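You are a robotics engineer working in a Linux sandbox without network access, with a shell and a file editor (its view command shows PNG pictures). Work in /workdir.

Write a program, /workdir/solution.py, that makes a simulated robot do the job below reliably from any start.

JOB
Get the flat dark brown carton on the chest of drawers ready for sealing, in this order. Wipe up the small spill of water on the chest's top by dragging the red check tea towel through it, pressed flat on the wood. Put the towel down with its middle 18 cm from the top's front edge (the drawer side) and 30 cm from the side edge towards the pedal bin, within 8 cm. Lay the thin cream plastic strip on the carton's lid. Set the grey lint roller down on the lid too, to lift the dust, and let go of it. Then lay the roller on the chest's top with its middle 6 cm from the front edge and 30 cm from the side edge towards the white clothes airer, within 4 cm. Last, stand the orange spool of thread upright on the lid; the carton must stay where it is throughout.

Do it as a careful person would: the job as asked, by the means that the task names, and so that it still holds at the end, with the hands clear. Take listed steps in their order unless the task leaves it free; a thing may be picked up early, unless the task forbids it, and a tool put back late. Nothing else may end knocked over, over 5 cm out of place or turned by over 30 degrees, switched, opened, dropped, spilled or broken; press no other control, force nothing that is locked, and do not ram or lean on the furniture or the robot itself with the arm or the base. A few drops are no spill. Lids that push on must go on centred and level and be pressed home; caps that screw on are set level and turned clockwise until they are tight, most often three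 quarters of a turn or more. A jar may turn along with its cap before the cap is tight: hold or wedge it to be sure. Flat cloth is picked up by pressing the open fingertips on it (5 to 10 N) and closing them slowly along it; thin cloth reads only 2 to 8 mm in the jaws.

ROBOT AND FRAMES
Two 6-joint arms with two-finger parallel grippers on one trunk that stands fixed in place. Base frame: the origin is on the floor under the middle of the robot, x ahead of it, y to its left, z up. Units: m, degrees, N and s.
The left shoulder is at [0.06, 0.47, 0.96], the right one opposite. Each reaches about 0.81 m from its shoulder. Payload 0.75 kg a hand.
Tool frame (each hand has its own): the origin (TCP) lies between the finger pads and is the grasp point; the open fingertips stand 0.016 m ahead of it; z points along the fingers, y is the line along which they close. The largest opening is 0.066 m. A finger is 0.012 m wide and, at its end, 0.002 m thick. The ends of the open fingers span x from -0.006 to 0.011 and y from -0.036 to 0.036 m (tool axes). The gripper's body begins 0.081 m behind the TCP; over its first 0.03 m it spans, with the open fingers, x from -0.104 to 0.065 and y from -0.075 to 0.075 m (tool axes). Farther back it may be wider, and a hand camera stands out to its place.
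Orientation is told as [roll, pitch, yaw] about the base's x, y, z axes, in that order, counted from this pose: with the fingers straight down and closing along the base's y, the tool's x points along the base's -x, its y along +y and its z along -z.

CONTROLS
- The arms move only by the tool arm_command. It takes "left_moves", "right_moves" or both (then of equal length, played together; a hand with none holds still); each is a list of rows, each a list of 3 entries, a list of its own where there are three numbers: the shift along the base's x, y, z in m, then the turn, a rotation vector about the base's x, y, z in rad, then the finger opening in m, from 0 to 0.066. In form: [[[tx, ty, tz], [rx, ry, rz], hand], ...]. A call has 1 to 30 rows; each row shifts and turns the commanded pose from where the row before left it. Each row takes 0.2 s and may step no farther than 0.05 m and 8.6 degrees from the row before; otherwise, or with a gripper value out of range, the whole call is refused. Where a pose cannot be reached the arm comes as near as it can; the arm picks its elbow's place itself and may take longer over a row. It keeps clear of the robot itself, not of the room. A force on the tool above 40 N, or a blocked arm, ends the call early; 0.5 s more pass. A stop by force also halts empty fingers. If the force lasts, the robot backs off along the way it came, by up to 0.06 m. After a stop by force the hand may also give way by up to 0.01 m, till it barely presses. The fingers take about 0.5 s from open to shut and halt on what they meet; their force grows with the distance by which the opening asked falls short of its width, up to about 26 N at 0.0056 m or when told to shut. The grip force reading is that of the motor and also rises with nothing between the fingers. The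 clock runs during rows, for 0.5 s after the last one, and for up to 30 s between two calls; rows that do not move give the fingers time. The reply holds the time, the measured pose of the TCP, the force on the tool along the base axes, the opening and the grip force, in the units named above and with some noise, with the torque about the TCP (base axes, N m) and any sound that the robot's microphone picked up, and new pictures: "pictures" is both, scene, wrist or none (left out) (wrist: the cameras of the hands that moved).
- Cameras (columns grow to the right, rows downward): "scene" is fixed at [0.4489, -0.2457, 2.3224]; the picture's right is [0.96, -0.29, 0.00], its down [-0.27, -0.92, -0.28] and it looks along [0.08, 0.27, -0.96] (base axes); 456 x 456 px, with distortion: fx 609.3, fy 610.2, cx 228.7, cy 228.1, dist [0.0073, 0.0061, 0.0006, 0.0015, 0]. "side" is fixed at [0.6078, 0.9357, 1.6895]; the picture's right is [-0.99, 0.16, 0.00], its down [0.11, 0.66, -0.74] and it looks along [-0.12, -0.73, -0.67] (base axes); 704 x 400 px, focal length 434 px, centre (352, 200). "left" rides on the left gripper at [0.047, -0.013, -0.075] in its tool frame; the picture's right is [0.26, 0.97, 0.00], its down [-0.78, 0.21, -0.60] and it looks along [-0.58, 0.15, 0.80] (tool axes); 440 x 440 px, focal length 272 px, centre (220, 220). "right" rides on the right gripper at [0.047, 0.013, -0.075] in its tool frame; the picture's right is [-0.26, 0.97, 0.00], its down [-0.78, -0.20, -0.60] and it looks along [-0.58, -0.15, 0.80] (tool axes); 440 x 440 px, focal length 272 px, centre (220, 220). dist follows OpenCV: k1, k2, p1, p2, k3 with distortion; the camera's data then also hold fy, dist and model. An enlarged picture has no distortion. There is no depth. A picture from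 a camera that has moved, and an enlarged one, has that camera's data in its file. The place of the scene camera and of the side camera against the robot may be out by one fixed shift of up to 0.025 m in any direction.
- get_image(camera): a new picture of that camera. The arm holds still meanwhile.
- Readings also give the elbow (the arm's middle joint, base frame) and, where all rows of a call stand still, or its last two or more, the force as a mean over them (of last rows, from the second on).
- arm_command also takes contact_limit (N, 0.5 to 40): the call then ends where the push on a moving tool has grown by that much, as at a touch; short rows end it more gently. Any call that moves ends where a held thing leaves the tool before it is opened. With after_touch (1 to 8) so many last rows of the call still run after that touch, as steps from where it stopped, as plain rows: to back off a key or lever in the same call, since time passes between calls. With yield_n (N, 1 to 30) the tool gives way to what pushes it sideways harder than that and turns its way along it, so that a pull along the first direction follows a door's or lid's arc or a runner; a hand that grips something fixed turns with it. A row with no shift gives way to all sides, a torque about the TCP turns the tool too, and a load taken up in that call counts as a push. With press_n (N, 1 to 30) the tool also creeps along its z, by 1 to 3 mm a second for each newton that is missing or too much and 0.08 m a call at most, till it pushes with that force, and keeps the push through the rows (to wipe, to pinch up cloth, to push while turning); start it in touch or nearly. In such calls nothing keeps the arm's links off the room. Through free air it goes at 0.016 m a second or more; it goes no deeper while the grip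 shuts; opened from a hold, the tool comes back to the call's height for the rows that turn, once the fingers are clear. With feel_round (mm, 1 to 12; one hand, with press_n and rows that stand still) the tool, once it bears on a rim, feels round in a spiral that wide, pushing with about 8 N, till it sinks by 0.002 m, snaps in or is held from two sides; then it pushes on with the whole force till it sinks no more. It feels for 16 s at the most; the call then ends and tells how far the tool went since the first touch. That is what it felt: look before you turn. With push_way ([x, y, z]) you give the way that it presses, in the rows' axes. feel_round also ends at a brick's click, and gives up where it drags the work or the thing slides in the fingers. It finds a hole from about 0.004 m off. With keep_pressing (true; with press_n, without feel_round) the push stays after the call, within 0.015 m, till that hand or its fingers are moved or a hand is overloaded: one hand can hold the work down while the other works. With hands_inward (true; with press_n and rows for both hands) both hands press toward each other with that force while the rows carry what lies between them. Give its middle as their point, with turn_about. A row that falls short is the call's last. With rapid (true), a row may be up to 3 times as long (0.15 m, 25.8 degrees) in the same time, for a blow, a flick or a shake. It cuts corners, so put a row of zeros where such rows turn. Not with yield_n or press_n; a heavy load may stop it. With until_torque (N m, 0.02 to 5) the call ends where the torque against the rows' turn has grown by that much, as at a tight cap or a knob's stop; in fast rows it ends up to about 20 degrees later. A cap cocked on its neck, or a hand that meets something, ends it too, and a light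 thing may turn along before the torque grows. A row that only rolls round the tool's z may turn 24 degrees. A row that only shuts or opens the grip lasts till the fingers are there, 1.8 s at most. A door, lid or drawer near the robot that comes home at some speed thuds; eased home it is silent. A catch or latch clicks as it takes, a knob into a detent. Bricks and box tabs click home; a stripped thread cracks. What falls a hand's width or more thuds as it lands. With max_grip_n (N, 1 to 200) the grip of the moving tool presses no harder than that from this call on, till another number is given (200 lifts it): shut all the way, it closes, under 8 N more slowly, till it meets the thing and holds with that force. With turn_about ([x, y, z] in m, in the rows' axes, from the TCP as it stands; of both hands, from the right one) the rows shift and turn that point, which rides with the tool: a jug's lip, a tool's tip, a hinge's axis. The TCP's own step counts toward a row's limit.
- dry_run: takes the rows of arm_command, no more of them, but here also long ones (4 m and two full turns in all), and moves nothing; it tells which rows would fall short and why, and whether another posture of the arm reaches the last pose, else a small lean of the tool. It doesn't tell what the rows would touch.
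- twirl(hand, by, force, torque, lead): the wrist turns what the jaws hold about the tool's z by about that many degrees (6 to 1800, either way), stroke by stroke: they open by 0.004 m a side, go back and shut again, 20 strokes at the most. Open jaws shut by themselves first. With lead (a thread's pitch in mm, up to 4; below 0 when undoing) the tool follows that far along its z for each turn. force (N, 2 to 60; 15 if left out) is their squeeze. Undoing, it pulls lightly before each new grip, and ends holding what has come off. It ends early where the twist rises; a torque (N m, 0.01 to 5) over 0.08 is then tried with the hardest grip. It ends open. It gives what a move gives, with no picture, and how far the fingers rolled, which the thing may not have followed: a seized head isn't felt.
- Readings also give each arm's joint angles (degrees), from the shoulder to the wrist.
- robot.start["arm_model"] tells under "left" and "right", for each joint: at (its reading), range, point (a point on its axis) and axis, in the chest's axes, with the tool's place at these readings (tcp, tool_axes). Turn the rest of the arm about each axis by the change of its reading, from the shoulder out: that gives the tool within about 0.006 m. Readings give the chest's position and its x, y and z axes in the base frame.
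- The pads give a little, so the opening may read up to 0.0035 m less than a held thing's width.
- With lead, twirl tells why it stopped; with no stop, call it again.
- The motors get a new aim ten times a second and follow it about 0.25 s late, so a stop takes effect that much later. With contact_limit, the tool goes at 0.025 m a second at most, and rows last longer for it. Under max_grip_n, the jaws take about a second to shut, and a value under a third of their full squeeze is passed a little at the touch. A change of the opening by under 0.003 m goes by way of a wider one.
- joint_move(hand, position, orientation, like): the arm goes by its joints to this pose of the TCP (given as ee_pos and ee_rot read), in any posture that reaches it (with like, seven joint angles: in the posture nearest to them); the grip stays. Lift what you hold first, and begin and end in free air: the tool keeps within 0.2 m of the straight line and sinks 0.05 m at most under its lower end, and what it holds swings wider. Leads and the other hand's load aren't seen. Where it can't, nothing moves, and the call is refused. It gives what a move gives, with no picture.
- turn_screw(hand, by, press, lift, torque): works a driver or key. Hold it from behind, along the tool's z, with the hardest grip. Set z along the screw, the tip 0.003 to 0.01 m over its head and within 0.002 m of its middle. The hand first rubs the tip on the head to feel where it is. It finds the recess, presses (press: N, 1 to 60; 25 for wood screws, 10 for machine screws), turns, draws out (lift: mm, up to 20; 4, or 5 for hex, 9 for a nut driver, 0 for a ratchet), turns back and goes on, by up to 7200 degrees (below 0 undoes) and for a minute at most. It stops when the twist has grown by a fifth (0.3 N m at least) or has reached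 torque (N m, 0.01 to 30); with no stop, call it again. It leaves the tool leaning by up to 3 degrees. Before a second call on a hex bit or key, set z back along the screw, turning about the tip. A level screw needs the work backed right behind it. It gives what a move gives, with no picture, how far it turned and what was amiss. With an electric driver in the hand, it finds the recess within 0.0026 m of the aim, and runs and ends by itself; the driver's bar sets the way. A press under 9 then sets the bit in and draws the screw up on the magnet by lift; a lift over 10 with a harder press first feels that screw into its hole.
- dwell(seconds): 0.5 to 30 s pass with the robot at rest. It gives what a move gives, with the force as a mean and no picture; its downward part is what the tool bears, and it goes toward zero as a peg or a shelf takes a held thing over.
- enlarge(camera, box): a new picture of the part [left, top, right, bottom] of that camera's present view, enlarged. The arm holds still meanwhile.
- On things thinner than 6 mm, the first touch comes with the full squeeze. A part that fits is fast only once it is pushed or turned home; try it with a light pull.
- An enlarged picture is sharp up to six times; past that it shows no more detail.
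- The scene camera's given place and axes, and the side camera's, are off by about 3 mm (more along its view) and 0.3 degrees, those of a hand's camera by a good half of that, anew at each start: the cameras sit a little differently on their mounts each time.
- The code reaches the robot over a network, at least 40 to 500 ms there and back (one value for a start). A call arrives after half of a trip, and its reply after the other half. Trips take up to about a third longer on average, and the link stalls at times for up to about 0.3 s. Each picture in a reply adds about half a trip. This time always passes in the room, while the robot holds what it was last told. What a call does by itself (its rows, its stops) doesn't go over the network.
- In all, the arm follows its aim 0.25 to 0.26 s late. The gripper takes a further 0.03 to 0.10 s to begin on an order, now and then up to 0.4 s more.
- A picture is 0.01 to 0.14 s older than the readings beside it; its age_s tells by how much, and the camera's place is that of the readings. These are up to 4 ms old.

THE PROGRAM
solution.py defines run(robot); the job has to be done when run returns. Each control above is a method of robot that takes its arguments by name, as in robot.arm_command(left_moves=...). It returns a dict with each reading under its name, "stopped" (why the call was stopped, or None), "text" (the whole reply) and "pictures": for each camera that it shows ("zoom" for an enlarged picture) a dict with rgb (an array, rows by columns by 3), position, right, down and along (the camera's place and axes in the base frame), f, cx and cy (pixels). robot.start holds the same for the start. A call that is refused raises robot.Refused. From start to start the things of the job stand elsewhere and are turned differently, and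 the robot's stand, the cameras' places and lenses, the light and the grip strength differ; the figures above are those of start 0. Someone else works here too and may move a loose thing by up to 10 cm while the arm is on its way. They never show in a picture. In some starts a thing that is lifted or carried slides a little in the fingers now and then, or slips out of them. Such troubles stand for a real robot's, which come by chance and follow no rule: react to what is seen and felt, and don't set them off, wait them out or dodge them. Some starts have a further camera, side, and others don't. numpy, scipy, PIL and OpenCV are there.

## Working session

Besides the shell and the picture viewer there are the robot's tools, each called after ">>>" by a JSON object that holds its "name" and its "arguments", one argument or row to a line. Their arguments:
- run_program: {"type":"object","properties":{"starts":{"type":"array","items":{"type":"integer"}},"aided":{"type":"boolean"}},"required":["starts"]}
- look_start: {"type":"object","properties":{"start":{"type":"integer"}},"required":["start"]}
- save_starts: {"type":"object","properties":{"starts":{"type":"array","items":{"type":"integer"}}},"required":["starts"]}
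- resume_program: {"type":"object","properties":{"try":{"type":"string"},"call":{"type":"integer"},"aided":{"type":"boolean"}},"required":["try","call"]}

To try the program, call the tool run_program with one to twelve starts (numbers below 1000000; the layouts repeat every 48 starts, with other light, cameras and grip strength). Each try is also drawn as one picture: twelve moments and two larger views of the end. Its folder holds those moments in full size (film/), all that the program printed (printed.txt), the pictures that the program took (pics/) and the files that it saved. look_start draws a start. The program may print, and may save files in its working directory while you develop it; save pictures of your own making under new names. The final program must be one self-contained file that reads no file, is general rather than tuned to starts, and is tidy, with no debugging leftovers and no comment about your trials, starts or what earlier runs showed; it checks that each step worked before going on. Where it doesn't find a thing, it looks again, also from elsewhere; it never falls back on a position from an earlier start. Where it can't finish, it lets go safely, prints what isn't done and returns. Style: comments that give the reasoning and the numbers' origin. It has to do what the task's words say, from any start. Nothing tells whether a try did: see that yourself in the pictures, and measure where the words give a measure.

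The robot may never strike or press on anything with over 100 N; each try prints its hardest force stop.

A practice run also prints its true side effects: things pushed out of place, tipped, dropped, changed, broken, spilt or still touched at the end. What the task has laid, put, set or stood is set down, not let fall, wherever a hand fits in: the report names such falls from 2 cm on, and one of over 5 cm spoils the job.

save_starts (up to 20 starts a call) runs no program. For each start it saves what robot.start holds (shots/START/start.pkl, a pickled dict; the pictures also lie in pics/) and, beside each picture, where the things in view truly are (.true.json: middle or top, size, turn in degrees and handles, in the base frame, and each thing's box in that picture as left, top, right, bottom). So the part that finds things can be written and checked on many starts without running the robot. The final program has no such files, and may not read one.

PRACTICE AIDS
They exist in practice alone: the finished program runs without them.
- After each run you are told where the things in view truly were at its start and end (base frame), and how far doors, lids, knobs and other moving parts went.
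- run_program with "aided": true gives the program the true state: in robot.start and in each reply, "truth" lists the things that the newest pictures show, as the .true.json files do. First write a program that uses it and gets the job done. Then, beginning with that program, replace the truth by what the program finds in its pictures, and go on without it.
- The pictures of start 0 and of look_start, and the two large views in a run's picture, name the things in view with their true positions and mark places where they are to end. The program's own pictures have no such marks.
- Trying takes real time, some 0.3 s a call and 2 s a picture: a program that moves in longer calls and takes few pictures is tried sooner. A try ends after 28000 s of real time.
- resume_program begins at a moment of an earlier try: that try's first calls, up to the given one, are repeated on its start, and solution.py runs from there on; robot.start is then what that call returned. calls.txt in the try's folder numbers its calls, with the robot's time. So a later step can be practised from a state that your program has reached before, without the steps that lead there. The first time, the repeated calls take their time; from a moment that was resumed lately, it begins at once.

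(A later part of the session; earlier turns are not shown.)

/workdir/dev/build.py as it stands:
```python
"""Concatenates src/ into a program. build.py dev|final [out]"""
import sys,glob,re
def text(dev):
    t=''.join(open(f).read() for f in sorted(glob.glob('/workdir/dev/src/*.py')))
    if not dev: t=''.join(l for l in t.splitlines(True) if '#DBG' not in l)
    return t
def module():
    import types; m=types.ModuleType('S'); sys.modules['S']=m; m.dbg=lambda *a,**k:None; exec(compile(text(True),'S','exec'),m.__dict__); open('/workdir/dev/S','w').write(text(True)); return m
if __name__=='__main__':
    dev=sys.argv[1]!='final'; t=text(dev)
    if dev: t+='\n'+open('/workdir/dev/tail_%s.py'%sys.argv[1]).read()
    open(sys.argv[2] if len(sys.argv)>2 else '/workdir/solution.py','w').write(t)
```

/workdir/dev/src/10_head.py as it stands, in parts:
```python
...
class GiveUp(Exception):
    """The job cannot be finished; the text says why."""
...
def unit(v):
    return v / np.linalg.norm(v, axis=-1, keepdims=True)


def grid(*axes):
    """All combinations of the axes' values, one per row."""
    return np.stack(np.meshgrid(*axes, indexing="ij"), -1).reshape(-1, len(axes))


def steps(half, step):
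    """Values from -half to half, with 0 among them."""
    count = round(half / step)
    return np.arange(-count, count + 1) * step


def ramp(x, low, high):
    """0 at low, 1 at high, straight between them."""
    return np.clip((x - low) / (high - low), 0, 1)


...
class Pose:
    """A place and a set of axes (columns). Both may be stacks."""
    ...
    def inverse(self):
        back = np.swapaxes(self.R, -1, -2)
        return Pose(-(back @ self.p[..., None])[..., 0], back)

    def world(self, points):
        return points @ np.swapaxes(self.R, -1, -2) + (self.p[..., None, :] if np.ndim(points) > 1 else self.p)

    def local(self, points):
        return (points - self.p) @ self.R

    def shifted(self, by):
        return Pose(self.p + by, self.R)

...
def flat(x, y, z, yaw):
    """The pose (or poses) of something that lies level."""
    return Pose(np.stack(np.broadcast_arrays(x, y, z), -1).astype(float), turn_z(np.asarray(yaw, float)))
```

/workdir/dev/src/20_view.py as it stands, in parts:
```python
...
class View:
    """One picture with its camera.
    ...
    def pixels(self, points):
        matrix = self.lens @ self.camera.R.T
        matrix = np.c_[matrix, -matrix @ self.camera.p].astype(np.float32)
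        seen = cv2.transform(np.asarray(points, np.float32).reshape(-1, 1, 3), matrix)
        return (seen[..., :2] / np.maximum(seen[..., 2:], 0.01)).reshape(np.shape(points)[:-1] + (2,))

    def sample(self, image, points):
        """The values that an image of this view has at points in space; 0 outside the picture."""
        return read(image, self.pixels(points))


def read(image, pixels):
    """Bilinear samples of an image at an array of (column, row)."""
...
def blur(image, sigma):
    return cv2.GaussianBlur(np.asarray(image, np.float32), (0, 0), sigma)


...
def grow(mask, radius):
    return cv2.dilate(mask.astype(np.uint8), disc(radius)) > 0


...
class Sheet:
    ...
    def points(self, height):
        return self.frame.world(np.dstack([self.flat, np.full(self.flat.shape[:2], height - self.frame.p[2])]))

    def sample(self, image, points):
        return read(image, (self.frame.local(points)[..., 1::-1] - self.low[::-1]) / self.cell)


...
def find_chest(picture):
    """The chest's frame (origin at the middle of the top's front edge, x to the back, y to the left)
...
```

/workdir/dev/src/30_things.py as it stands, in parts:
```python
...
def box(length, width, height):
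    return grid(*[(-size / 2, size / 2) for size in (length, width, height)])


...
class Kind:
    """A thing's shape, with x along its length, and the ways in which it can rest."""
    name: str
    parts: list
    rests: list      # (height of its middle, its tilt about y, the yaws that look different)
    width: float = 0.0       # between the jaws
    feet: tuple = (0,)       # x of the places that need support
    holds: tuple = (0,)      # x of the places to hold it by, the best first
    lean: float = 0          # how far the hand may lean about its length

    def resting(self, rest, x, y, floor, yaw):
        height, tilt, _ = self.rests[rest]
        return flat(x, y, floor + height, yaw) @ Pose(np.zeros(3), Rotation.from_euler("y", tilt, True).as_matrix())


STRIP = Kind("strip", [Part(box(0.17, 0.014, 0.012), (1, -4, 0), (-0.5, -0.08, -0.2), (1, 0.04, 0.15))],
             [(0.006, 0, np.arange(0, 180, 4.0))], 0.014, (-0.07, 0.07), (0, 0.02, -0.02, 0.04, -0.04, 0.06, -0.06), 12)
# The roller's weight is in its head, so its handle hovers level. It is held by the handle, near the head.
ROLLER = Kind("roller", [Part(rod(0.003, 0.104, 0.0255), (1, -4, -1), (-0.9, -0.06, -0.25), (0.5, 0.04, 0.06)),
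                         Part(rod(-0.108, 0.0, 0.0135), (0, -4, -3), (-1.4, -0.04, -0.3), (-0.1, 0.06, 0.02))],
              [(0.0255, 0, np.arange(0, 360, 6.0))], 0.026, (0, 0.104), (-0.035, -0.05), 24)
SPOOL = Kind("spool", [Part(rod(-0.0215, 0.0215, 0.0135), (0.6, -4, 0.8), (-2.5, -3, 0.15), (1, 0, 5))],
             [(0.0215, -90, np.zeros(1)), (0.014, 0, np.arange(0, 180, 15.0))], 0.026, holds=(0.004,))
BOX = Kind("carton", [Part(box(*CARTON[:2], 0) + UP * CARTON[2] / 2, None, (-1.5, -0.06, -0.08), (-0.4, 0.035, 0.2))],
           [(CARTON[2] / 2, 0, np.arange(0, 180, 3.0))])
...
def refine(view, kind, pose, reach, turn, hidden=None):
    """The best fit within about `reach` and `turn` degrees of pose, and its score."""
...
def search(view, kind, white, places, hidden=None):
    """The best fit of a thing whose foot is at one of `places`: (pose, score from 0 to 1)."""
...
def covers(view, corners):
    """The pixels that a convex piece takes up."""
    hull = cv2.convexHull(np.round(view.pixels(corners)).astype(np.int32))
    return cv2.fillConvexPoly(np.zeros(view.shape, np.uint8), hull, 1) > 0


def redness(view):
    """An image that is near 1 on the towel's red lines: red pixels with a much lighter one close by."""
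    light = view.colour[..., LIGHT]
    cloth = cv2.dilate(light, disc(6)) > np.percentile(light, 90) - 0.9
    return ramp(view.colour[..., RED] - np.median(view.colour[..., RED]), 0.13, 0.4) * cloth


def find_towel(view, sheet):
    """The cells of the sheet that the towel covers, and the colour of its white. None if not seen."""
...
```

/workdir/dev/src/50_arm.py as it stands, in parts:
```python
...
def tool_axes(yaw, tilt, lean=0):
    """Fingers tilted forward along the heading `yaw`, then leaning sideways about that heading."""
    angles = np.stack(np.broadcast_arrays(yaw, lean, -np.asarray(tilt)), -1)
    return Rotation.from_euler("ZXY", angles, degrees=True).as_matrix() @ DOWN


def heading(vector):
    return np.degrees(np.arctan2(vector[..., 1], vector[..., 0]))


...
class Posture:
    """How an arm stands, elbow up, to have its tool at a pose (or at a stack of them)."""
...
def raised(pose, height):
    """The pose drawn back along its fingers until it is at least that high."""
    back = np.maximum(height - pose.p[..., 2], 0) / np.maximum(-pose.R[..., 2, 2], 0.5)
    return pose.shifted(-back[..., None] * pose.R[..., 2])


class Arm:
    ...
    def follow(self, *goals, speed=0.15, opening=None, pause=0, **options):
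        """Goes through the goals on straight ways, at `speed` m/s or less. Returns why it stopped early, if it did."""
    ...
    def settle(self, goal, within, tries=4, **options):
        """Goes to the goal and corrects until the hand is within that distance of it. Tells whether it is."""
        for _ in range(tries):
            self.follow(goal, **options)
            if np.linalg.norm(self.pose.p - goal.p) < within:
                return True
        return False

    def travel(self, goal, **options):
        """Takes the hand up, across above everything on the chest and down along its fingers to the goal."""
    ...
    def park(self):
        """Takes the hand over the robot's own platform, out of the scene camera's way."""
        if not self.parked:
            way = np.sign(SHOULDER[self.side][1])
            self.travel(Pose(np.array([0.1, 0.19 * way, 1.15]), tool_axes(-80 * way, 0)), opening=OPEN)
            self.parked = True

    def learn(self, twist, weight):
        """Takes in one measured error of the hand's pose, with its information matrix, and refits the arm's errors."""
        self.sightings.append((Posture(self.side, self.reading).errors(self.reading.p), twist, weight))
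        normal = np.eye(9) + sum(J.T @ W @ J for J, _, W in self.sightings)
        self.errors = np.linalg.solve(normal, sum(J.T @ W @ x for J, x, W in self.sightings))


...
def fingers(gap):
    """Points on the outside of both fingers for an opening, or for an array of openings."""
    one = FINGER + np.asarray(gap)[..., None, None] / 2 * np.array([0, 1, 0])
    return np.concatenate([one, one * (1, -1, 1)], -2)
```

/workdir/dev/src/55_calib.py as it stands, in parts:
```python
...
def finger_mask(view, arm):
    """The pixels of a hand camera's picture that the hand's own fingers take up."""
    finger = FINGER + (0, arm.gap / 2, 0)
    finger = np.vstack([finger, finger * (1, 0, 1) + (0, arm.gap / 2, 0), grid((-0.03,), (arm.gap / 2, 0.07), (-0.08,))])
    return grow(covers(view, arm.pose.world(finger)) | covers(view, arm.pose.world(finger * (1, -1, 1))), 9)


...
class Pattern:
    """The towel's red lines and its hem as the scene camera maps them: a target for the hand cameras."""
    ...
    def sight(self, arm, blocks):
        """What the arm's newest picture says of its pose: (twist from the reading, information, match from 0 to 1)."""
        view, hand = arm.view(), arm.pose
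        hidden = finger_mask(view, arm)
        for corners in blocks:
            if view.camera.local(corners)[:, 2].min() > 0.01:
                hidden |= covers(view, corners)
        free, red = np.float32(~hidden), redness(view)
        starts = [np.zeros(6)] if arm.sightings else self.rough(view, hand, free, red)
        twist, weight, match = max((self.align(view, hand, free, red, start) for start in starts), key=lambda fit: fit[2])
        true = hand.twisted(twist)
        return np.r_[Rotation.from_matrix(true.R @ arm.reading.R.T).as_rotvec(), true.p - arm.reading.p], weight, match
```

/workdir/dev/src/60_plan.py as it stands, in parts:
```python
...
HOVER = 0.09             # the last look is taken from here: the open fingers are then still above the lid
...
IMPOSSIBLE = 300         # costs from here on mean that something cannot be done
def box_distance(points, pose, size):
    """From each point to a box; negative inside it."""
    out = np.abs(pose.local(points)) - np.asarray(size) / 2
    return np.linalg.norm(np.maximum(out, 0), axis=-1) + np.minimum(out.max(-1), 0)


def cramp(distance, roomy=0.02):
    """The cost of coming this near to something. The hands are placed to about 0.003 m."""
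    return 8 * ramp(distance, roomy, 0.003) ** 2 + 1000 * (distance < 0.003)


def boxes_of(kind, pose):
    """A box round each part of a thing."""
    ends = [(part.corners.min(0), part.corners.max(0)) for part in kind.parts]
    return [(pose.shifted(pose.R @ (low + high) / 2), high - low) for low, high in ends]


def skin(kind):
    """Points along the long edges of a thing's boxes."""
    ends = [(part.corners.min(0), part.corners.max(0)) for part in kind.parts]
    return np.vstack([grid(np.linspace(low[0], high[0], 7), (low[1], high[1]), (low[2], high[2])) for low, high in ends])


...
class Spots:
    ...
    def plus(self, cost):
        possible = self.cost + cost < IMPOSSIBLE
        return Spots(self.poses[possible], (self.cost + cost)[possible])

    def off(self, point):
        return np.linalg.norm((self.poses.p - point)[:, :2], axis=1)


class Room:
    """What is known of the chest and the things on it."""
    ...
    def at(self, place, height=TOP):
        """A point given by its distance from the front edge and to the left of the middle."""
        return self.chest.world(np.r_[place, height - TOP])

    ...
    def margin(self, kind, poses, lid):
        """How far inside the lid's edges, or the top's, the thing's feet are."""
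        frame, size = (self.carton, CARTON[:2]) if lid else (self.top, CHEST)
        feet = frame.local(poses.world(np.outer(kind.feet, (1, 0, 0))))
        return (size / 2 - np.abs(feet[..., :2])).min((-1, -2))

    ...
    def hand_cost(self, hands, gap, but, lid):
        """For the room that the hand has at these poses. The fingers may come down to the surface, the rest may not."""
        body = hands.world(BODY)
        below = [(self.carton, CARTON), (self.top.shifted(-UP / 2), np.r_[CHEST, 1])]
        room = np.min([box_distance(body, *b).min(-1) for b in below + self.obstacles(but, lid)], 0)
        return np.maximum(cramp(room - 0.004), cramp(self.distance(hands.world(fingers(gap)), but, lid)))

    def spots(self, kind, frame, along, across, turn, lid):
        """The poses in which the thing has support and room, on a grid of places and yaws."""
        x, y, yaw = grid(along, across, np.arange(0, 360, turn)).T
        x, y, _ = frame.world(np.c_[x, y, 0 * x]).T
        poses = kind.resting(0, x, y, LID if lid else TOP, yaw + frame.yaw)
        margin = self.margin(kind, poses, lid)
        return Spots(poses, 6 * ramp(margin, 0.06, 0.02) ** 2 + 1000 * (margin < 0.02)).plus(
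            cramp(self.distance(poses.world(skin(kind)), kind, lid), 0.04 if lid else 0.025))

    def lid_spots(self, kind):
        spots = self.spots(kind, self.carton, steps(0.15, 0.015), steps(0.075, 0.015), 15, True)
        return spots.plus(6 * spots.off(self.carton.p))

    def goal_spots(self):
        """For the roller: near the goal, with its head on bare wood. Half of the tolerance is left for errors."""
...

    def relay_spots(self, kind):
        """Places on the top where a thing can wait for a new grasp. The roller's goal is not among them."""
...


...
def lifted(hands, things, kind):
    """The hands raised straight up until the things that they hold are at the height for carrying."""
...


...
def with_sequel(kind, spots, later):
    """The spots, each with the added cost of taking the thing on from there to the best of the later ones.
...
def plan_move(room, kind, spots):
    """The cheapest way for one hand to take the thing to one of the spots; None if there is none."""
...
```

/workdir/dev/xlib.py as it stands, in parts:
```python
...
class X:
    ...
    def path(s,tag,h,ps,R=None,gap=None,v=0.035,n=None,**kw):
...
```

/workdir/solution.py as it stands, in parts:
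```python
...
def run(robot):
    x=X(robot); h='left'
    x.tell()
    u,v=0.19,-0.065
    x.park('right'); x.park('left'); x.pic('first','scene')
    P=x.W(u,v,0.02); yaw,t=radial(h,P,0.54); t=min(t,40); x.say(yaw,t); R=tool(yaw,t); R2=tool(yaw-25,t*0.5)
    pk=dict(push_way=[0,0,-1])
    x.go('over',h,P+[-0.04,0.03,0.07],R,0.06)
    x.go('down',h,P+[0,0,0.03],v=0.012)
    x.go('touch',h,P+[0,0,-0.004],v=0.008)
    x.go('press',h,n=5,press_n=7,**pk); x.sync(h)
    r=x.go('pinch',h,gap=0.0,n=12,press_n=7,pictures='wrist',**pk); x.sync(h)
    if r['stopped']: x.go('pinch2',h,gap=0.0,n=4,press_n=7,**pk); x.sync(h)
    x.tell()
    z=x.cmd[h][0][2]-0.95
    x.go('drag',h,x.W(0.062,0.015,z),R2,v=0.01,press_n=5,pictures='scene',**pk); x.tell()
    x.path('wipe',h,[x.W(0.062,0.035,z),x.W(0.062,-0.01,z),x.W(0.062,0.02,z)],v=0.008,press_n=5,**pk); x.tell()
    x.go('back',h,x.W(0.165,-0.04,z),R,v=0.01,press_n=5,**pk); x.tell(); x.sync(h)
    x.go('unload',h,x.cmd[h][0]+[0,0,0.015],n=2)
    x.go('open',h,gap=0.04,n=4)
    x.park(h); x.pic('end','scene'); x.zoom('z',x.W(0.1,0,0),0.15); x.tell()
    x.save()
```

View /workdir/v/t.png

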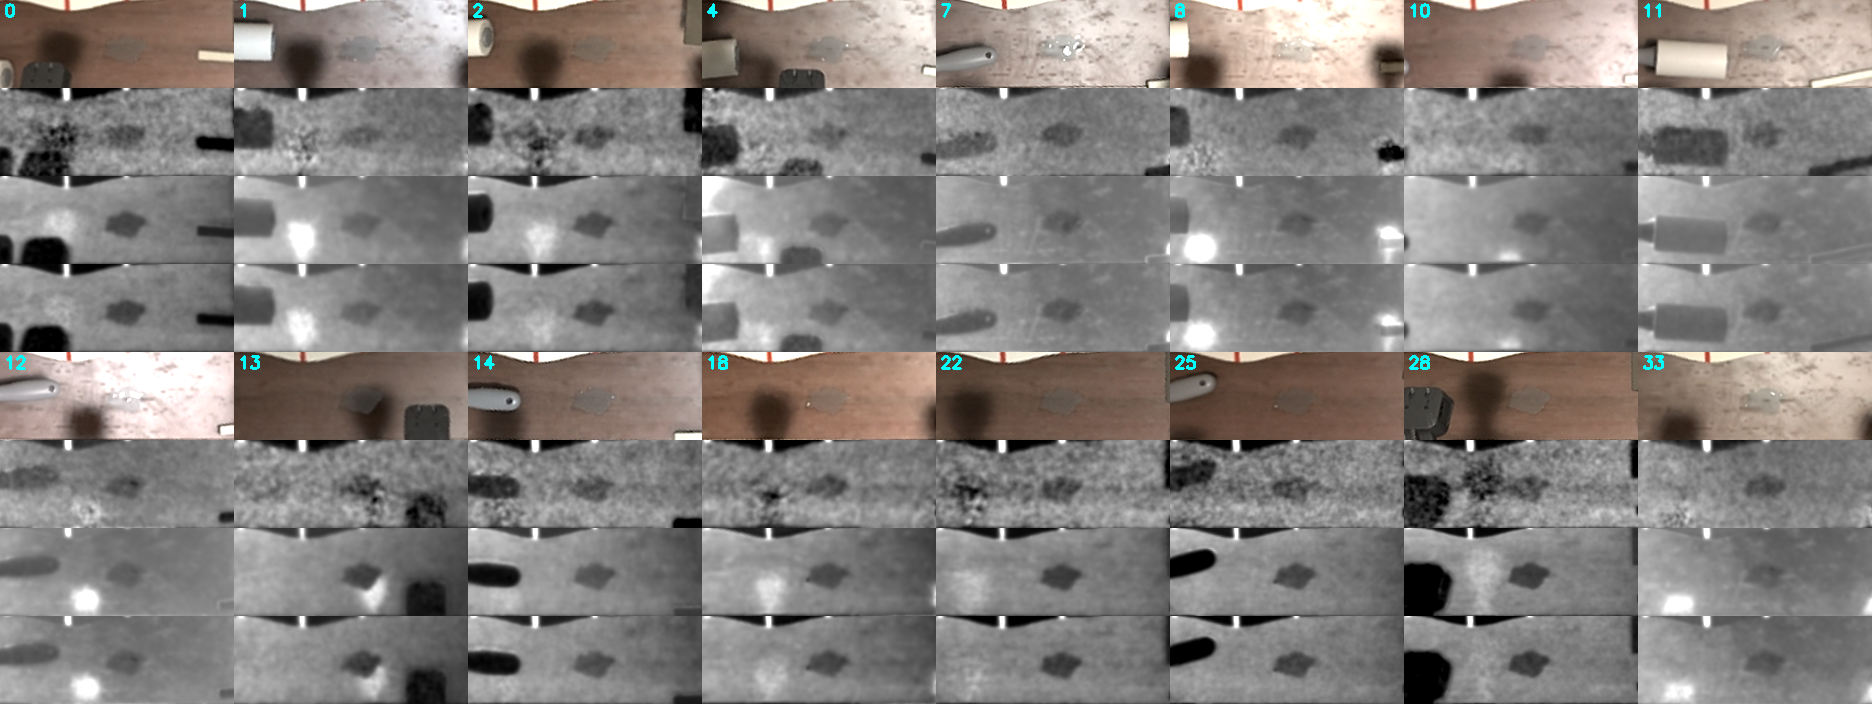

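```bash
cd /workdir/dev; cat >> src/30_things.py <<'E'

def dullness(view, sheet, bare):
    """For each cell, how much less red it is than nearly all the bare wood 0.045 m round it.

    Water greys the wood, by 0.04 under glare and 0.25 elsewhere. Glare, shadows and edges also
    change the colour, but not against all sides of a patch so small.
    """
    colour = view.sample(view.colour, sheet.points(TOP))
    weight = blur(bare, 0.005 / sheet.cell)
    red = blur((colour[..., RED] + colour[..., WARM]) * bare, 0.005 / sheet.cell) / np.maximum(weight, 1e-3)
    angles = np.radians(np.arange(0, 360, 22.5))
    ring = np.array([ndimage.shift(np.where(weight > 0.6, red, np.inf), 0.045 / sheet.cell * np.array([np.cos(a), np.sin(a)]),
                                   order=0, cval=np.inf) for a in angles])
    ring.sort(0)
    return np.where((weight > 0.9) & np.isfinite(ring[6]), ring[1] - red, 0)

E
python - <<'E'
p='src/30_things.py'; t=open(p).read()
t=t.replace("    lean: float = 0          # how far the hand may lean about its length\n","    lean: float = 0          # how far the hand may lean about its length\n    roomy: float = 0.06      # a safe distance from its feet to an edge\n")
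t=t.replace("-0.06), 12)","-0.06), 12, 0.03)")
open(p,'w').write(t)
p='src/60_plan.py'; t=open(p).read()
t=t.replace("ramp(margin, 0.06, 0.02)","ramp(margin, kind.roomy, 0.018)").replace("0.04 if lid else 0.025))","0.025))")
t+='''
def plan_drag(room, places, turns):
    """A hand, and its poses, for pressing on the towel at these places while turning by these angles."""
    ways = []
    yaws, tilts = np.arange(0, 360, 10), np.arange(0, 55, 5)
    for side in SHOULDER:
        costs, stations = [], []
        for place, turn in zip(places, turns):
            yaw, tilt = grid(yaws + turn, tilts).T
            hands = Pose(np.tile(room.at(place), (len(yaw), 1)), tool_axes(yaw, tilt))
            hands = hands.shifted((TOP - hands.world(fingers(0.0))[..., 2].min(-1))[:, None] * UP)
            cost = (np.maximum(Posture(side, hands).cost(), 0.4 * Posture(side, raised(hands, TRAVEL)).cost()) + (tilt / 35) ** 2
                    + room.hand_cost(hands, 0.0 if stations else OPEN, None, False)).reshape(len(yaws), -1)
            costs.append(cost.min(1))
            stations.append(hands[np.arange(len(yaws)) * len(tilts) + cost.argmin(1)])
        cost = np.max(costs, 0) + np.mean(costs, 0)
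        ways.append((cost.min(), side, [station[cost.argmin()] for station in stations]))
    cost, side, stations = min(ways, key=lambda way: way[0])
    return (side, stations) if cost < IMPOSSIBLE else None


def plan_look(side, point, turn, tilt):
    """A pose above everything from which the hand's camera sees the point, as steeply as the arm allows.

    The camera looks 37 degrees further ahead than the fingers point.
    """
    x, y, z, yaw = grid(np.arange(0.2, 0.6, 0.02), steps(0.8, 0.02), (TRAVEL, TRAVEL + 0.04), [0]).T
    sight = point - np.c_[x, y, z + 0.075]
    slant = np.degrees(np.arctan2(np.linalg.norm(sight[:, :2], axis=1), -sight[:, 2]))
    out = heading(np.c_[x, y] - SHOULDER[side][:2])
    hands = Pose(np.c_[x, y, z], tool_axes(heading(sight) + turn, tilt))
    aside = (heading(sight) - out + 180) % 360 - 180
    cost = Posture(side, hands).cost() + ((slant - 25 - tilt) / 15) ** 2 + (aside / 90) ** 2 + 1000 * (x > point[0])
    return hands[np.argmin(cost)]

'''.replace("x, y, z, yaw = grid(np.arange(0.2, 0.6, 0.02), steps(0.8, 0.02), (TRAVEL, TRAVEL + 0.04), [0]).T","x, y, z = grid(np.arange(0.2, 0.6, 0.02), steps(0.8, 0.02), (TRAVEL, TRAVEL + 0.04)).T")
open(p,'w').write(t)
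E
cat > src/70_eyes.py <<'E'

# ------------------------------------------------------------------ looking
SEEN = 0.25      # a thing in view scores 0.35 to 0.9, anything else under 0.2


class Eyes:
    """Keeps the room up to date from the cameras."""

    def __init__(self, robot, arms):
        self.robot, self.arms = robot, arms
        self.room = self.move = self.scene = self.white = None

    def zoom(self, point, half):
        """An enlarged scene picture that reaches `half` m to all sides of a point."""
        size = self.scene.shape[0]
        reach = min(half * self.scene.focal / self.scene.camera.local(point)[2], size / 2)
        x, y = np.clip(self.scene.pixels(point), reach, size - reach)
        frame = [int(v) for v in (x - reach, y - reach, x + reach, y + reach)]
        return View(self.robot.enlarge(camera="scene", box=frame)["pictures"]["zoom"], self.move)

    def survey(self):
        """Takes both hands out of the way and finds the towel, the carton and the three things."""
        for arm in self.arms.values():
            arm.park()
        for _ in range(3):
            picture = self.robot.get_image(camera="scene")["pictures"]["scene"]
            if self.room is None:
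                found = find_chest(picture)
                if found is None:
                    continue
                self.room, self.move = Room(found[0]), found[1]
            self.scene = View(picture, self.move)
            towel = find_towel(self.scene, self.room.sheet)
            if towel is not None:
                self.room.towel, self.white = towel
                if self.find_carton():
                    break
        else:
            raise GiveUp("the chest with the towel and the carton is not to be seen")
        for kind in (ROLLER, SPOOL, STRIP):
            self.find(kind)
        dbg('survey', self)  #DBG

    def find_carton(self):
        room = self.room
        pose, score = (None, 0) if room.carton is None else refine(self.scene, BOX, room.carton, 0.006, 1)
        if score < 0.5:
            pose, score = search(self.scene, BOX, self.white, room.sheet.points(TOP)[::4, ::4].reshape(-1, 3))
        if score > SEEN:
            room.carton = pose
        return score > SEEN

    def places(self, view, kind):
        """Where on the top and the lid a camera could see the thing."""
        room = self.room
        places = room.sheet.points(TOP)[::2, ::2].reshape(-1, 3)
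        on_lid = np.all(np.abs(room.carton.local(places)[:, :2]) < CARTON[:2] / 2, 1)
        behind = view.sample(covers(view, room.carton.world(box(*CARTON))), places + UP * 2 * kind.rests[0][0]) > 0.5
        return np.vstack([places[~on_lid & ~behind], places[on_lid] + UP * CARTON[2]])

    def others(self, view, kind):
        """The pixels that belong to the other things."""
        masks = [covers(view, pose.world(part.corners)) for other, pose in self.room.things.items()
                 if other is not kind for part in other.parts]
        return np.any(masks + [np.zeros(view.shape, bool)], 0)

    def find(self, kind):
        """Looks for the thing where it should be, then everywhere; a close-up settles its pose."""
        room, last = self.room, self.room.things.pop(kind, None)
        places = self.places(self.scene, kind)
        # The towel's own stripes pass for a pale thing, so on the towel is the last place to look.
        cloth = (room.sheet.sample(grow(room.towel, 1), places) > 0.5) & (places[:, 2] < LID - 0.01)
        near = np.zeros(len(places), bool) if last is None else np.linalg.norm((places - last.p)[:, :2], axis=1) < 0.025
        for among, enough in ((near, 0.45), (~cloth, SEEN), (cloth, SEEN)):
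            pose, score = search(self.scene, kind, self.white, places[among], self.others(self.scene, kind))
            if score > 0.7 * enough:
                view = self.zoom(pose.p, 0.07 if kind is SPOOL else 0.14)
                close = np.linalg.norm((places - pose.p)[:, :2], axis=1) < 0.025
                pose, score = search(view, kind, self.white, places[close], self.others(view, kind))
                dbg('find', self, kind, pose, score)  #DBG
                if score > enough:
                    room.things[kind] = pose
                    return

    def blocks(self):
        """The corners of the carton and of each part of each thing."""
        return [self.room.carton.world(box(*CARTON))] + [
            pose.world(part.corners) for kind, pose in self.room.things.items() for part in kind.parts]

    def towel_middle(self):
        return self.room.sheet.flat[self.room.towel].mean(0)

    def wet(self, view, hidden=None):
        """The dullness of the bare wood that a camera sees."""
        sheet = self.room.sheet
        hidden = np.zeros(view.shape, bool) if hidden is None else hidden
        for corners in self.blocks():
            if view.camera.local(corners)[:, 2].min() > 0.01:
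                hidden = hidden | covers(view, corners)
        covered = self.room.towel | (view.sample(~hidden, sheet.points(TOP)) < 0.99)
        return dullness(view, sheet, ~grow(np.pad(covered[1:-1, 1:-1], 1, constant_values=True), 0.008 / sheet.cell))

    def calibrate(self, side):
        """Lets the hand look at the towel from three postures, once. False if the towel is not as mapped."""
        arm, room = self.arms[side], self.room
        if arm.sightings:
            return True
        middle = room.at(self.towel_middle())
        pattern = Pattern(self.zoom(middle, 0.3), room.sheet, room.towel)
        for turn, tilt in ((-15, 0), (0, 30), (15, 10)):
            arm.travel(plan_look(side, middle, turn, tilt), pause=1, pictures="both")
            twist, weight, match = pattern.sight(arm, self.blocks())
            still = pattern.unmoved(View(arm.reply["pictures"]["scene"], self.move))
            dbg('sight', arm, twist, match, still)  #DBG
            # A good fit correlates by 0.7 to 0.99. Sag and play, which no constant error of a
            # joint explains, add some 0.3 degrees and 0.0015 m to its uncertainty.
            if match > 0.55 and still:
                play = np.diag(np.r_[[np.radians(0.3)] * 3, [0.0015] * 3] ** 2)
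                arm.learn(twist, np.linalg.inv(np.linalg.inv(weight + np.eye(6)) + play))
            elif not still:
                break
        dbg('calibrated', arm)  #DBG
        return bool(arm.sightings) and still

E
cat >> src/55_calib.py <<'E'
    def unmoved(self, view):
        """Whether a new scene picture shows the lines where they were mapped, as far as no arm hides them."""
        lines = view.sample(redness(view), self.cells) * self.near
        return np.sum(lines * grow(self.lines > 0.3, 2)) > 0.7 * np.sum(lines)

E
python - <<'E'
p='/workdir/dev/src/55_calib.py'; t=open(p).read()
print(t[t.index("        return np.r_[Rot"):][:400])
E
cat > src/80_job.py <<'E'

# ------------------------------------------------------------------ the job
TRIES = 6        # for each step, relays and second looks included


class Job:
    def __init__(self, robot):
        self.arms = {side: Arm(robot, side) for side in SHOULDER}
        self.eyes = Eyes(robot, self.arms)
        self.holding = None      # the arm that holds something, and the height at which it took it up

    @property
    def room(self):
        return self.eyes.room

    def ready(self, side):
        """The arm, calibrated and with the other one out of its way; None if the room must be looked at again."""
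        for other in self.arms.values():
            if other.side != side:
                other.park()
        return self.arms[side] if self.eyes.calibrate(side) else None

    # ---- the towel
    def drag(self, places, turns):
        """Pinches the towel at the first place and drags it through the others, pressed on the wood."""
        plan = plan_drag(self.room, places, turns)
        if plan is None:
            raise GiveUp("no hand can drag the towel there")
        side, stations = plan
        dbg('drag', self, side, stations)  #DBG
        arm, start = self.ready(side), stations[0]
        if arm is None:
            return False
        pattern = Pattern(self.eyes.scene, self.room.sheet, self.room.towel)
        arm.travel(start.shifted(-HOVER * start.R[:, 2]), opening=0.06, pause=1, pictures="both")
        if not pattern.unmoved(View(arm.reply["pictures"]["scene"], self.eyes.move)):
            return False
        down = dict(push_way=[0, 0, -1])
        for force in (7, 9):
            arm.settle(start.shifted(0.02 * UP), 0.006, tries=2, speed=0.08, opening=0.06)
            arm.follow(start.shifted(0.001 * UP), speed=0.04)
            arm.follow(pause=5, press_n=force, **down)
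            arm.follow(pause=12, opening=0.0, press_n=force, **down)
            # A fold reads 0.002 m, empty jaws 0.0003. Unpinched, the cloth still follows the pressing tips.
            dbg('pinch', arm)  #DBG
            if arm.gap > 0.001 or force == 9:
                break
            arm.settle(start.shifted(0.025 * UP), 0.012, tries=2, speed=0.08)
        for station in stations[1:]:
            for _ in range(2):
                if not arm.follow(station.shifted((arm.pose.p[2] - station.p[2]) * UP), speed=0.05, press_n=5, **down):
                    break
        arm.follow(arm.pose.shifted(0.012 * UP))
        arm.follow(pause=4, opening=0.045)
        arm.settle(arm.pose.shifted(0.03 * UP), 0.015, tries=2, speed=0.08)
        return True

    def find_spill(self):
        """The middle of the spill and how dull it is; the hand cameras look if the scene camera shows none."""
        eyes, room = self.eyes, self.room
        wet = eyes.wet(eyes.scene)
        for left in (0, 0.2, -0.2):
            if wet.max() > 0.025:
                break
            point = room.at((0.1, left))
            arm = self.ready(min(SHOULDER, key=lambda side: np.linalg.norm(point - SHOULDER[side])))
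            if arm is not None:
                arm.travel(plan_look(arm.side, point, 0, 0), pause=1, pictures="wrist")
                wet = eyes.wet(arm.view(), finger_mask(arm.view(), arm))
        if wet.max() <= 0.025:
            raise GiveUp("the spill is not to be seen")
        labels = ndimage.label(wet > wet.max() / 2)[0]
        return labels == labels.flat[np.argmax(wet)], wet.max()

    def wipe(self):
        eyes, room = self.eyes, self.room
        patch, dull = self.find_spill()
        for _ in range(TRIES):
            spill, middle = room.sheet.flat[patch].mean(0), eyes.towel_middle()
            dbg('spill', spill, dull, patch.sum())  #DBG
            # Led by a corner, the towel swings round and spares the things along the front edge. The
            # corner is the one near the spill and far from the roller, pressed 0.04 m inside its hems.
            inner = room.sheet.flat[ndimage.distance_transform_edt(room.towel) * room.sheet.cell > 0.04]
            cost = 1.5 * np.linalg.norm(inner - spill, axis=1) - 2 * np.linalg.norm(inner - middle, axis=1)
            if ROLLER in room.things:
                cost -= 0.3 * np.linalg.norm(inner - room.chest.local(room.things[ROLLER].p)[:2], axis=1)
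            corner = inner[np.argmin(cost)]
            # The strokes cover the spill's length; the way back stops short, to leave the roller's goal bare.
            strokes = [spill + (0, left) for left in (0.005, 0.025, -0.025, 0.01)]
            places = [corner] + strokes + [corner + (-0.02, 0.05)]
            # A sheet dragged at r from its middle turns by r x d / (r^2 + g^2), g being 0.155 m for this towel.
            r = corner - middle
            turns = [np.degrees((r[0] * d[1] - r[1] * d[0]) / (r @ r + 0.155 ** 2)) for d in places - corner]
            dragged = self.drag(places, turns)
            eyes.survey()
            left = eyes.wet(eyes.scene)[patch]
            dbg('left', left.max(), np.mean(left > dull / 2), np.mean(room.towel[patch]))  #DBG
            if dragged and np.mean(left > max(dull / 2, 0.02)) < 0.05:
                return
        raise GiveUp("the water would not come off")

    def put_towel(self):
        """Pulls the towel to its place. It is aimed 0.05 m behind and left of the goal, to keep it off
        the things along the front edge and off the roller's goal."""
        eyes, room = self.eyes, self.room
        for _ in range(TRIES):
            middle = eyes.towel_middle()
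            if np.linalg.norm(middle - TOWEL_GOAL) < TOWEL_WITHIN - 0.018:
                return
            way = TOWEL_GOAL + (0.04, 0.025) - middle
            # Pulled on the line through its middle, near the leading hem, it neither turns nor rucks up.
            inner = room.sheet.flat[ndimage.distance_transform_edt(room.towel) * room.sheet.cell > 0.05]
            along, across = ((inner - middle) @ unit(v) for v in (way, way[::-1] * (1, -1)))
            lead = inner[np.argmax(along - 3 * np.abs(across))]
            self.drag([lead, lead + way], [0, 0])
            eyes.survey()
        raise GiveUp("the towel would not go to its place")

    # ---- the other things
    def locate(self, kind):
        """Makes sure that the thing's pose is known: if the scene camera missed it, the hands go and look."""
        eyes, room = self.eyes, self.room
        if kind not in room.things:
            eyes.survey()
        for place in ((0.06, -0.3), (0.06, -0.1), (0.25, -0.26), (0.06, 0.2)):
            if kind in room.things:
                return
            point = room.at(place)
            arm = self.ready(min(SHOULDER, key=lambda side: np.linalg.norm(point - SHOULDER[side])))
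            if arm is not None:
                arm.travel(plan_look(arm.side, point, 0, 0), pause=1, pictures="wrist")
                view = arm.view()
                pose, score = search(view, kind, arm.white, eyes.places(view, kind), finger_mask(view, arm))
                if score > SEEN:
                    room.things[kind] = pose
        if kind not in room.things:
            raise GiveUp(f"the {kind.name} is not to be seen")

    def pick(self, arm, kind, plan):
        """Looks once more from close by, takes the thing and lifts it. Returns its pose in the hand, or None."""
        room, thing = self.room, self.room.things[kind]
        hand = thing @ plan.grip
        arm.travel(hand.shifted(-HOVER * hand.R[:, 2]), opening=OPEN, pause=1, pictures="wrist")
        view = arm.view()
        seen, score = refine(view, kind, thing, 0.015, 5, finger_mask(view, arm))
        dbg('hover', self, arm, kind, thing, seen, score)  #DBG
        if score < 0.35:
            return None
        thing = room.things[kind] = seen
        hand = thing @ plan.grip
        back = -hand.R[:, 2]
        arm.follow(hand.shifted(0.075 * back), opening=plan.gap, pause=2)
        for height, within in ((0.04, 0.004), (0.015, 0.003), (0, 0.003)):
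            arm.settle(hand.shifted(height * back), within, tries=3, speed=0.06)
        dbg('at', self, arm, kind, hand)  #DBG
        arm.follow(pause=5, opening=max(kind.width - 0.008, 0))
        arm.follow(pause=1, opening=0.0)
        held = arm.pose.inverse() @ thing
        dbg('closed', self, arm, kind)  #DBG
        if abs(arm.gap - kind.width) > 0.008:
            self.release(arm, plan.gap)
            return None
        self.holding = arm, kind, held
        over = lifted(hand, thing, kind)
        if (arm.follow(hand.shifted(0.035 * UP), speed=0.06) or arm.follow(over, speed=0.12)
                or arm.pose.p[2] < over.p[2] - 0.012 and arm.follow(over)):
            dbg('lost', arm)  #DBG
        return held

    def holds(self, arm, kind):
        return abs(arm.gap - kind.width) < 0.008

    def release(self, arm, gap):
        """Opens slowly, takes the load off the fingertips and draws the hand back along its fingers."""
        arm.opening = arm.gap - 0.006 if arm.gap > 0.006 else arm.opening
        arm.follow(pause=5, opening=gap)
        self.holding = None
        start = arm.pose
        arm.follow(start.shifted(0.012 * UP), speed=0.04)
        arm.follow(start.shifted(0.012 * UP - 0.06 * start.R[:, 2]), speed=0.08)

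    def place(self, arm, kind, plan, held):
        """Carries the thing to the plan's target and sets it down. Tells whether it stayed in the hand till then."""
        hand = plan.target @ held.inverse()
        if self.holds(arm, kind):
            arm.follow(lifted(hand, plan.target, kind), speed=0.15)
        for height, within in ((0.02, 0.004), (0.006, 0.003), (-0.001, 0.003)):
            if self.holds(arm, kind):
                arm.settle(hand.shifted(height * UP), within, tries=2, speed=0.07)
        dbg('down', self, arm, kind, hand)  #DBG
        if not self.holds(arm, kind):
            self.holding = None
            return False
        self.release(arm, plan.gap)
        self.room.things[kind] = plan.target
        return True

    def move(self, kind, spots, there):
        """Sets the thing down on one of spots(), by way of the top if no single grasp will do, until there(pose)."""
        room = self.room
        for _ in range(TRIES):
            self.locate(kind)
            final = spots()
            plan, direct = plan_move(room, kind, final), True
            if plan is None or plan.cost > final.cost.min() + 22:
                relay = plan_move(room, kind, with_sequel(kind, room.relay_spots(kind), final))
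                # The second grasp has its own risk, which is taken as a cost of 6.
                if relay is not None and (plan is None or relay.cost + 6 < plan.cost):
                    plan, direct = relay, False
            if plan is None:
                raise GiveUp(f"no hand can take the {kind.name} from where it is to its place")
            dbg('plan', self, kind, plan, direct)  #DBG
            arm = self.ready(plan.side)
            held = arm and self.pick(arm, kind, plan)
            placed = held and self.place(arm, kind, plan, held)
            self.eyes.survey()
            self.locate(kind)
            if placed and direct and there(room.things[kind]):
                return
        raise GiveUp(f"the {kind.name} did not get to its place")

    def rests_on_lid(self, kind, pose):
        return self.room.on_lid(pose) and self.room.margin(kind, pose, True) > 0.003

    def roller_spots(self):
        return with_sequel(ROLLER, self.room.lid_spots(ROLLER), self.room.goal_spots())

    def strip_spots(self):
        """The strip leaves the roller the part of the lid that the roller will need."""
        spots = self.room.lid_spots(STRIP)
        if ROLLER not in self.room.things:
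            return spots
        later = self.roller_spots()
        plan = plan_move(self.room, ROLLER, later)
        roller = plan.target if plan else later.poses[np.argmin(later.cost)]
        near = np.min([box_distance(spots.poses.world(skin(STRIP)), *b).min(-1) for b in boxes_of(ROLLER, roller)], 0)
        return spots.plus(2 * cramp(near, 0.035))

    def lay_strip(self):
        self.move(STRIP, self.strip_spots, lambda pose: self.rests_on_lid(STRIP, pose))

    def dust_lid(self):
        self.move(ROLLER, self.roller_spots, lambda pose: self.rests_on_lid(ROLLER, pose))

    def lay_roller(self):
        goal = self.room.at(ROLLER_GOAL)
        self.move(ROLLER, self.room.goal_spots,
                  lambda pose: not self.room.on_lid(pose) and np.linalg.norm((pose.p - goal)[:2]) < ROLLER_WITHIN - 0.008)

    def stand_spool(self):
        self.move(SPOOL, lambda: self.room.lid_spots(SPOOL), lambda pose: self.rests_on_lid(SPOOL, pose) and pose.R[2, 0] > 0.7)


def run(robot):
    job = Job(robot)
    todo = [("wipe up the spill", job.wipe), ("put the towel in its place", job.put_towel),
            ("lay the strip on the lid", job.lay_strip), ("set the roller on the lid", job.dust_lid),
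            ("lay the roller in its place", job.lay_roller), ("stand the spool on the lid", job.stand_spool)]
    try:
        job.eyes.survey()
        while todo:
            todo[0][1]()
            dbg('done', todo[0][0])  #DBG
            todo.pop(0)
    except (GiveUp, robot.Refused) as trouble:
        print(f"Stopped: {trouble}. Not done: {'; '.join(name for name, _ in todo)}.")
    else:
        print("All done.")
E
cat > tail_dev.py <<'E'
# ---- development only
import pickle, time, traceback
class Rec:
    log=[]; T={}; n=0; t0=time.time(); clock=0
    def __init__(s,r): s.r=r; s.start=r.start; s.Refused=r.Refused; s.note('start',{},r.start)
    def note(s,name,kw,r):
        for t in r.get('truth',[]): Rec.T[t['name']]=t
        Rec.clock=r.get('clock',Rec.clock)
        if r.get('pictures'): Rec.log.append((name,Rec.n,dict(Rec.T),r))
    def __getattr__(s,name):
        def f(**kw):
            r=getattr(s.r,name)(**kw); Rec.n+=1; s.note(name,kw,r); return r
        return f
NAMES={'strip':'plastic strip','roller':'lint roller','spool':'thread spool','carton':'brown carton'}
ST={}
def say(*a):
    with open('log.txt','a') as f: print(f'{Rec.n:3d} {Rec.clock:5.1f}',*a,file=f)
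def mm(v): return '['+' '.join(f'{x*1000:.0f}' for x in v)+']'
def tshift():
    c=Rec.T.get('chest of drawers top'); return ST['room'].chest.p-(np.array(c['top'])-[0.223,0,0]) if c else None
def terr(kind,pose):
    t=Rec.T.get(NAMES[kind.name])
    if t is None or pose is None or 'room' not in ST or tshift() is None: return ''
    a=(pose.yaw-t['yaw']+90)%180-90
    return f"err{mm(pose.p-tshift()-t['centre'])}"+(f' {a:.0f}deg' if kind is not SPOOL else '')+f" tilt{t['tilt']}"
def tuv(name):
    t=Rec.T.get(name); c=Rec.T.get('chest of drawers top')
    return '' if not t or not c else mm(np.array(t['centre'])-np.array(c['top'])+[0.223,0,0])+f"y{t.get('yaw','')} t{t.get('tilt','')}"
def dbg(tag,*a):
    if tag=='move':
        arm,goal,n,opt=a; r=arm.reply; h=arm.side
        e='' if goal is None else f"e{mm(arm.pose.p-goal.p)} {Rotation.from_matrix(arm.pose.R@goal.R.T).magnitude()*57.3:.1f}d"
        say('    mv',h[0],n,mm(ST['room'].chest.local(arm.pose.p)) if 'room' in ST else '',e,'F',np.round(r[h+'_wrist_force']).astype(int).tolist(),'g',r[h+'_finger_gap'],f'r{Posture(h,arm.reading).reach:.3f}',opt.get('press_n',''),opt.get('contact_limit',''),('STOP '+r['stopped']) if r['stopped'] else '')
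    elif tag=='find':
        e,k,p,s=a; ST['room']=e.room; say('  find',k.name,f'{s:.2f}',terr(k,p))
    elif tag=='survey':
        e=a[0]; ST['room']=e.room; say('survey towel',mm(e.towel_middle()),'true',tuv('red check tea towel'),'carton',terr(BOX,e.room.carton),tuv('brown carton'),*[f'| {k} {tuv(NAMES[k])}' for k in('strip','roller','spool')],f'real{time.time()-Rec.t0:.0f}')
        Rec.log.append(('survey',Rec.n,dict(Rec.T),dict(chest=(e.room.chest.p,e.room.chest.R),move=e.move.p,white=e.white)))
    elif tag=='sight': arm,x,m,st=a; say('  sight',arm.side,np.degrees(x[:3]).round(1),mm(x[3:]),f'{m:.2f}',st)
    elif tag=='calibrated': say('  cal',(a[0].errors*[1,.6,.6,3,2,2.5,15,15,4]).round(1).tolist(),'shift',mm(tshift()) if tshift() is not None else '')
    elif tag=='plan':
        j,k,p,d=a; r=j.room; h=r.things[k]@p.grip; g=p.target@p.grip
        say('plan',k.name,p.side,'' if d else 'RELAY',f"c{p.cost:.0f} g{p.gap*1000:.0f} x{p.grip.p[0]*1000:.0f} t{np.degrees(np.arccos(-h.R[2,2])):.0f} l{abs(np.degrees(np.arcsin(h.R[2,1]))):.0f} r{Posture(p.side,h).reach:.2f}/{Posture(p.side,g).reach:.2f} >{mm(r.chest.local(p.target.p))} y{p.target.yaw:.0f}")
    elif tag=='hover':
        j,arm,k,old,new,s=a; say('  hover',k.name,f'{s:.2f}','moved',mm(new.p-old.p),terr(k,new))
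        Rec.log.append(('hover',Rec.n,dict(Rec.T),dict(kind=k.name,side=arm.side,errors=arm.errors,reply=arm.reply,old=(old.p,old.R),shift=tshift())))
    elif tag in('at','down'): j,arm,k,h=a; say(' ',tag,'off(tool)',mm(h.local(arm.pose.p)),tuv(NAMES[k.name]))
    elif tag=='closed': j,arm,k=a; say('  closed',arm.gap,tuv(NAMES[k.name]))
    elif tag=='pinch': say('  pinch',a[0].gap)
    elif tag=='lost': say('  LOST',a[0].reply['stopped'])
    elif tag=='drag': j,side,st=a; say('drag',side,*[f"{mm(j.room.chest.local(s.p)[:2])}y{heading(s.R[:,1])-90:.0f}t{np.degrees(np.arccos(-s.R[2,2])):.0f}r{Posture(side,s).reach:.2f}" for s in st])
    else: say(tag,*a)
_run=run
def run(robot):
    try: _run(Rec(robot))
    except Exception: say(traceback.format_exc()); print(traceback.format_exc()[-600:])
    finally: pickle.dump(Rec.log,open('log.pkl','wb')); say(f'end real{time.time()-Rec.t0:.0f} cpu{time.process_time():.0f}')
E
python build.py dev && python -c "
import sys; sys.path.insert(0,'/workdir'); import solution"; wc -l ../solution.py
```

```text
        return np.r_[Rotation.from_matrix(true.R @ arm.reading.R.T).as_rotvec(), true.p - arm.reading.p], weight, match

    def unmoved(self, view):
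        """Whether a new scene picture shows the lines where they were mapped, as far as no arm hides them."""
        lines = view.sample(redness(view), self.cells) * self.near
        return np.sum(lines * grow(self.lines > 0.3, 2)) > 0.7 * np.sum(
1362 ../solution.py
```

>>> {"name": "run_program", "arguments": {
  "starts": [0,3],
  "aided": true
}}

```text
start 0: the program ran to its end; ended at 7 s after 3 calls; force stops 0; side effects: none; picture: runs/007_start0/film.png
truly, at the start (base frame, m): red check tea towel middle [0.632, 0.302, 0.951]; chest of drawers top top [0.573, 0.2, 0.95], turned -90.0 degrees; plastic strip middle [0.394, 0.015, 0.956], turned 86.0 degrees; brown carton middle [0.6, -0.06, 0.987], turned 180.0 degrees; lint roller middle [0.369, 0.486, 0.976], turned -91.0 degrees; thread spool middle [0.364, -0.156, 0.971], turned -64.0 degrees; top chest drawer middle [0.506, 0.2, 0.81], slid to 0.0 (shut 0.0, open 0.343)
truly, at the end (base frame, m): red check tea towel middle [0.632, 0.302, 0.951]; chest of drawers top top [0.573, 0.2, 0.95], turned -90.0 degrees; plastic strip middle [0.394, 0.015, 0.956], turned 86.0 degrees; brown carton middle [0.6, -0.06, 0.987], turned 180.0 degrees; lint roller middle [0.369, 0.486, 0.976], turned -91.0 degrees; thread spool middle [0.364, -0.156, 0.971], turned -64.0 degrees
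truly, parts that move: top chest drawer slides from 0 (shut) to 343 (open) mm: 0 at the start, 0 to 0 on the way, 0 at the end
^^^^^^^^^^^^^^^^^^^^^^^^^^^^^^^^^^^^^^^^^^^^^^^^^^^^^^^^^^^^
  File "solution.py", line 340, in search
    spots = places[view.sample(cv2.dilate(images[0], disc(3)), middles) > 0.5]
                   ~~~~~~~~~~~^^^^^^^^^^^^^^^^^^^^^^^^^^^^^^^^^^^^^^^^^
  File "solution.py", line 134, in sample
    return read(image, self.pixels(points))
                       ~~~~~~~~~~~^^^^^^^^
  File "solution.py", line 130, in pixels
    return (seen[..., :2] / np.maximum(seen[..., 2:], 0.01)).reshape(np.shape(points)[:-1] + (2,))
            ~~~~^^^^^^^^^
TypeError: 'NoneType' object is not subscriptable

start 3: the program ran to its end; ended at 6 s after 3 calls; force stops 0; side effects: none; picture: runs/007_start3/film.png
truly, at the start (base frame, m): red check tea towel middle [0.582, -0.148, 0.951]; chest of drawers top top [0.523, -0.25, 0.95], turned -90.0 degrees; plastic strip middle [0.325, -0.49, 0.956], turned 90.0 degrees; brown carton middle [0.55, -0.51, 0.987], turned -180.0 degrees; lint roller middle [0.352, 0.024, 0.976], turned -81.0 degrees; thread spool middle [0.327, -0.633, 0.971], turned 23.0 degrees; top chest drawer middle [0.456, -0.25, 0.81], slid to 0.0 (shut 0.0, open 0.343)
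truly, at the end (base frame, m): red check tea towel middle [0.582, -0.148, 0.951]; chest of drawers top top [0.523, -0.25, 0.95], turned -90.0 degrees; plastic strip middle [0.325, -0.49, 0.956], turned 90.0 degrees; brown carton middle [0.55, -0.51, 0.987], turned -180.0 degrees; lint roller middle [0.352, 0.024, 0.976], turned -81.0 degrees; thread spool middle [0.327, -0.633, 0.971], turned 23.0 degrees
truly, parts that move: top chest drawer slides from 0 (shut) to 343 (open) mm: 0 at the start, 0 to 0 on the way, 0 at the end
^^^^^^^^^^^^^^^^^^^^^^^^^^^^^^^^^^^^^^^^^^^^^^^^^^^^^^^^^^^^
  File "solution.py", line 340, in search
    spots = places[view.sample(cv2.dilate(images[0], disc(3)), middles) > 0.5]
                   ~~~~~~~~~~~^^^^^^^^^^^^^^^^^^^^^^^^^^^^^^^^^^^^^^^^^
  File "solution.py", line 134, in sample
    return read(image, self.pixels(points))
                       ~~~~~~~~~~~^^^^^^^^
  File "solution.py", line 130, in pixels
    return (seen[..., :2] / np.maximum(seen[..., 2:], 0.01)).reshape(np.shape(points)[:-1] + (2,))
            ~~~~^^^^^^^^^
TypeError: 'NoneType' object is not subscriptable
```

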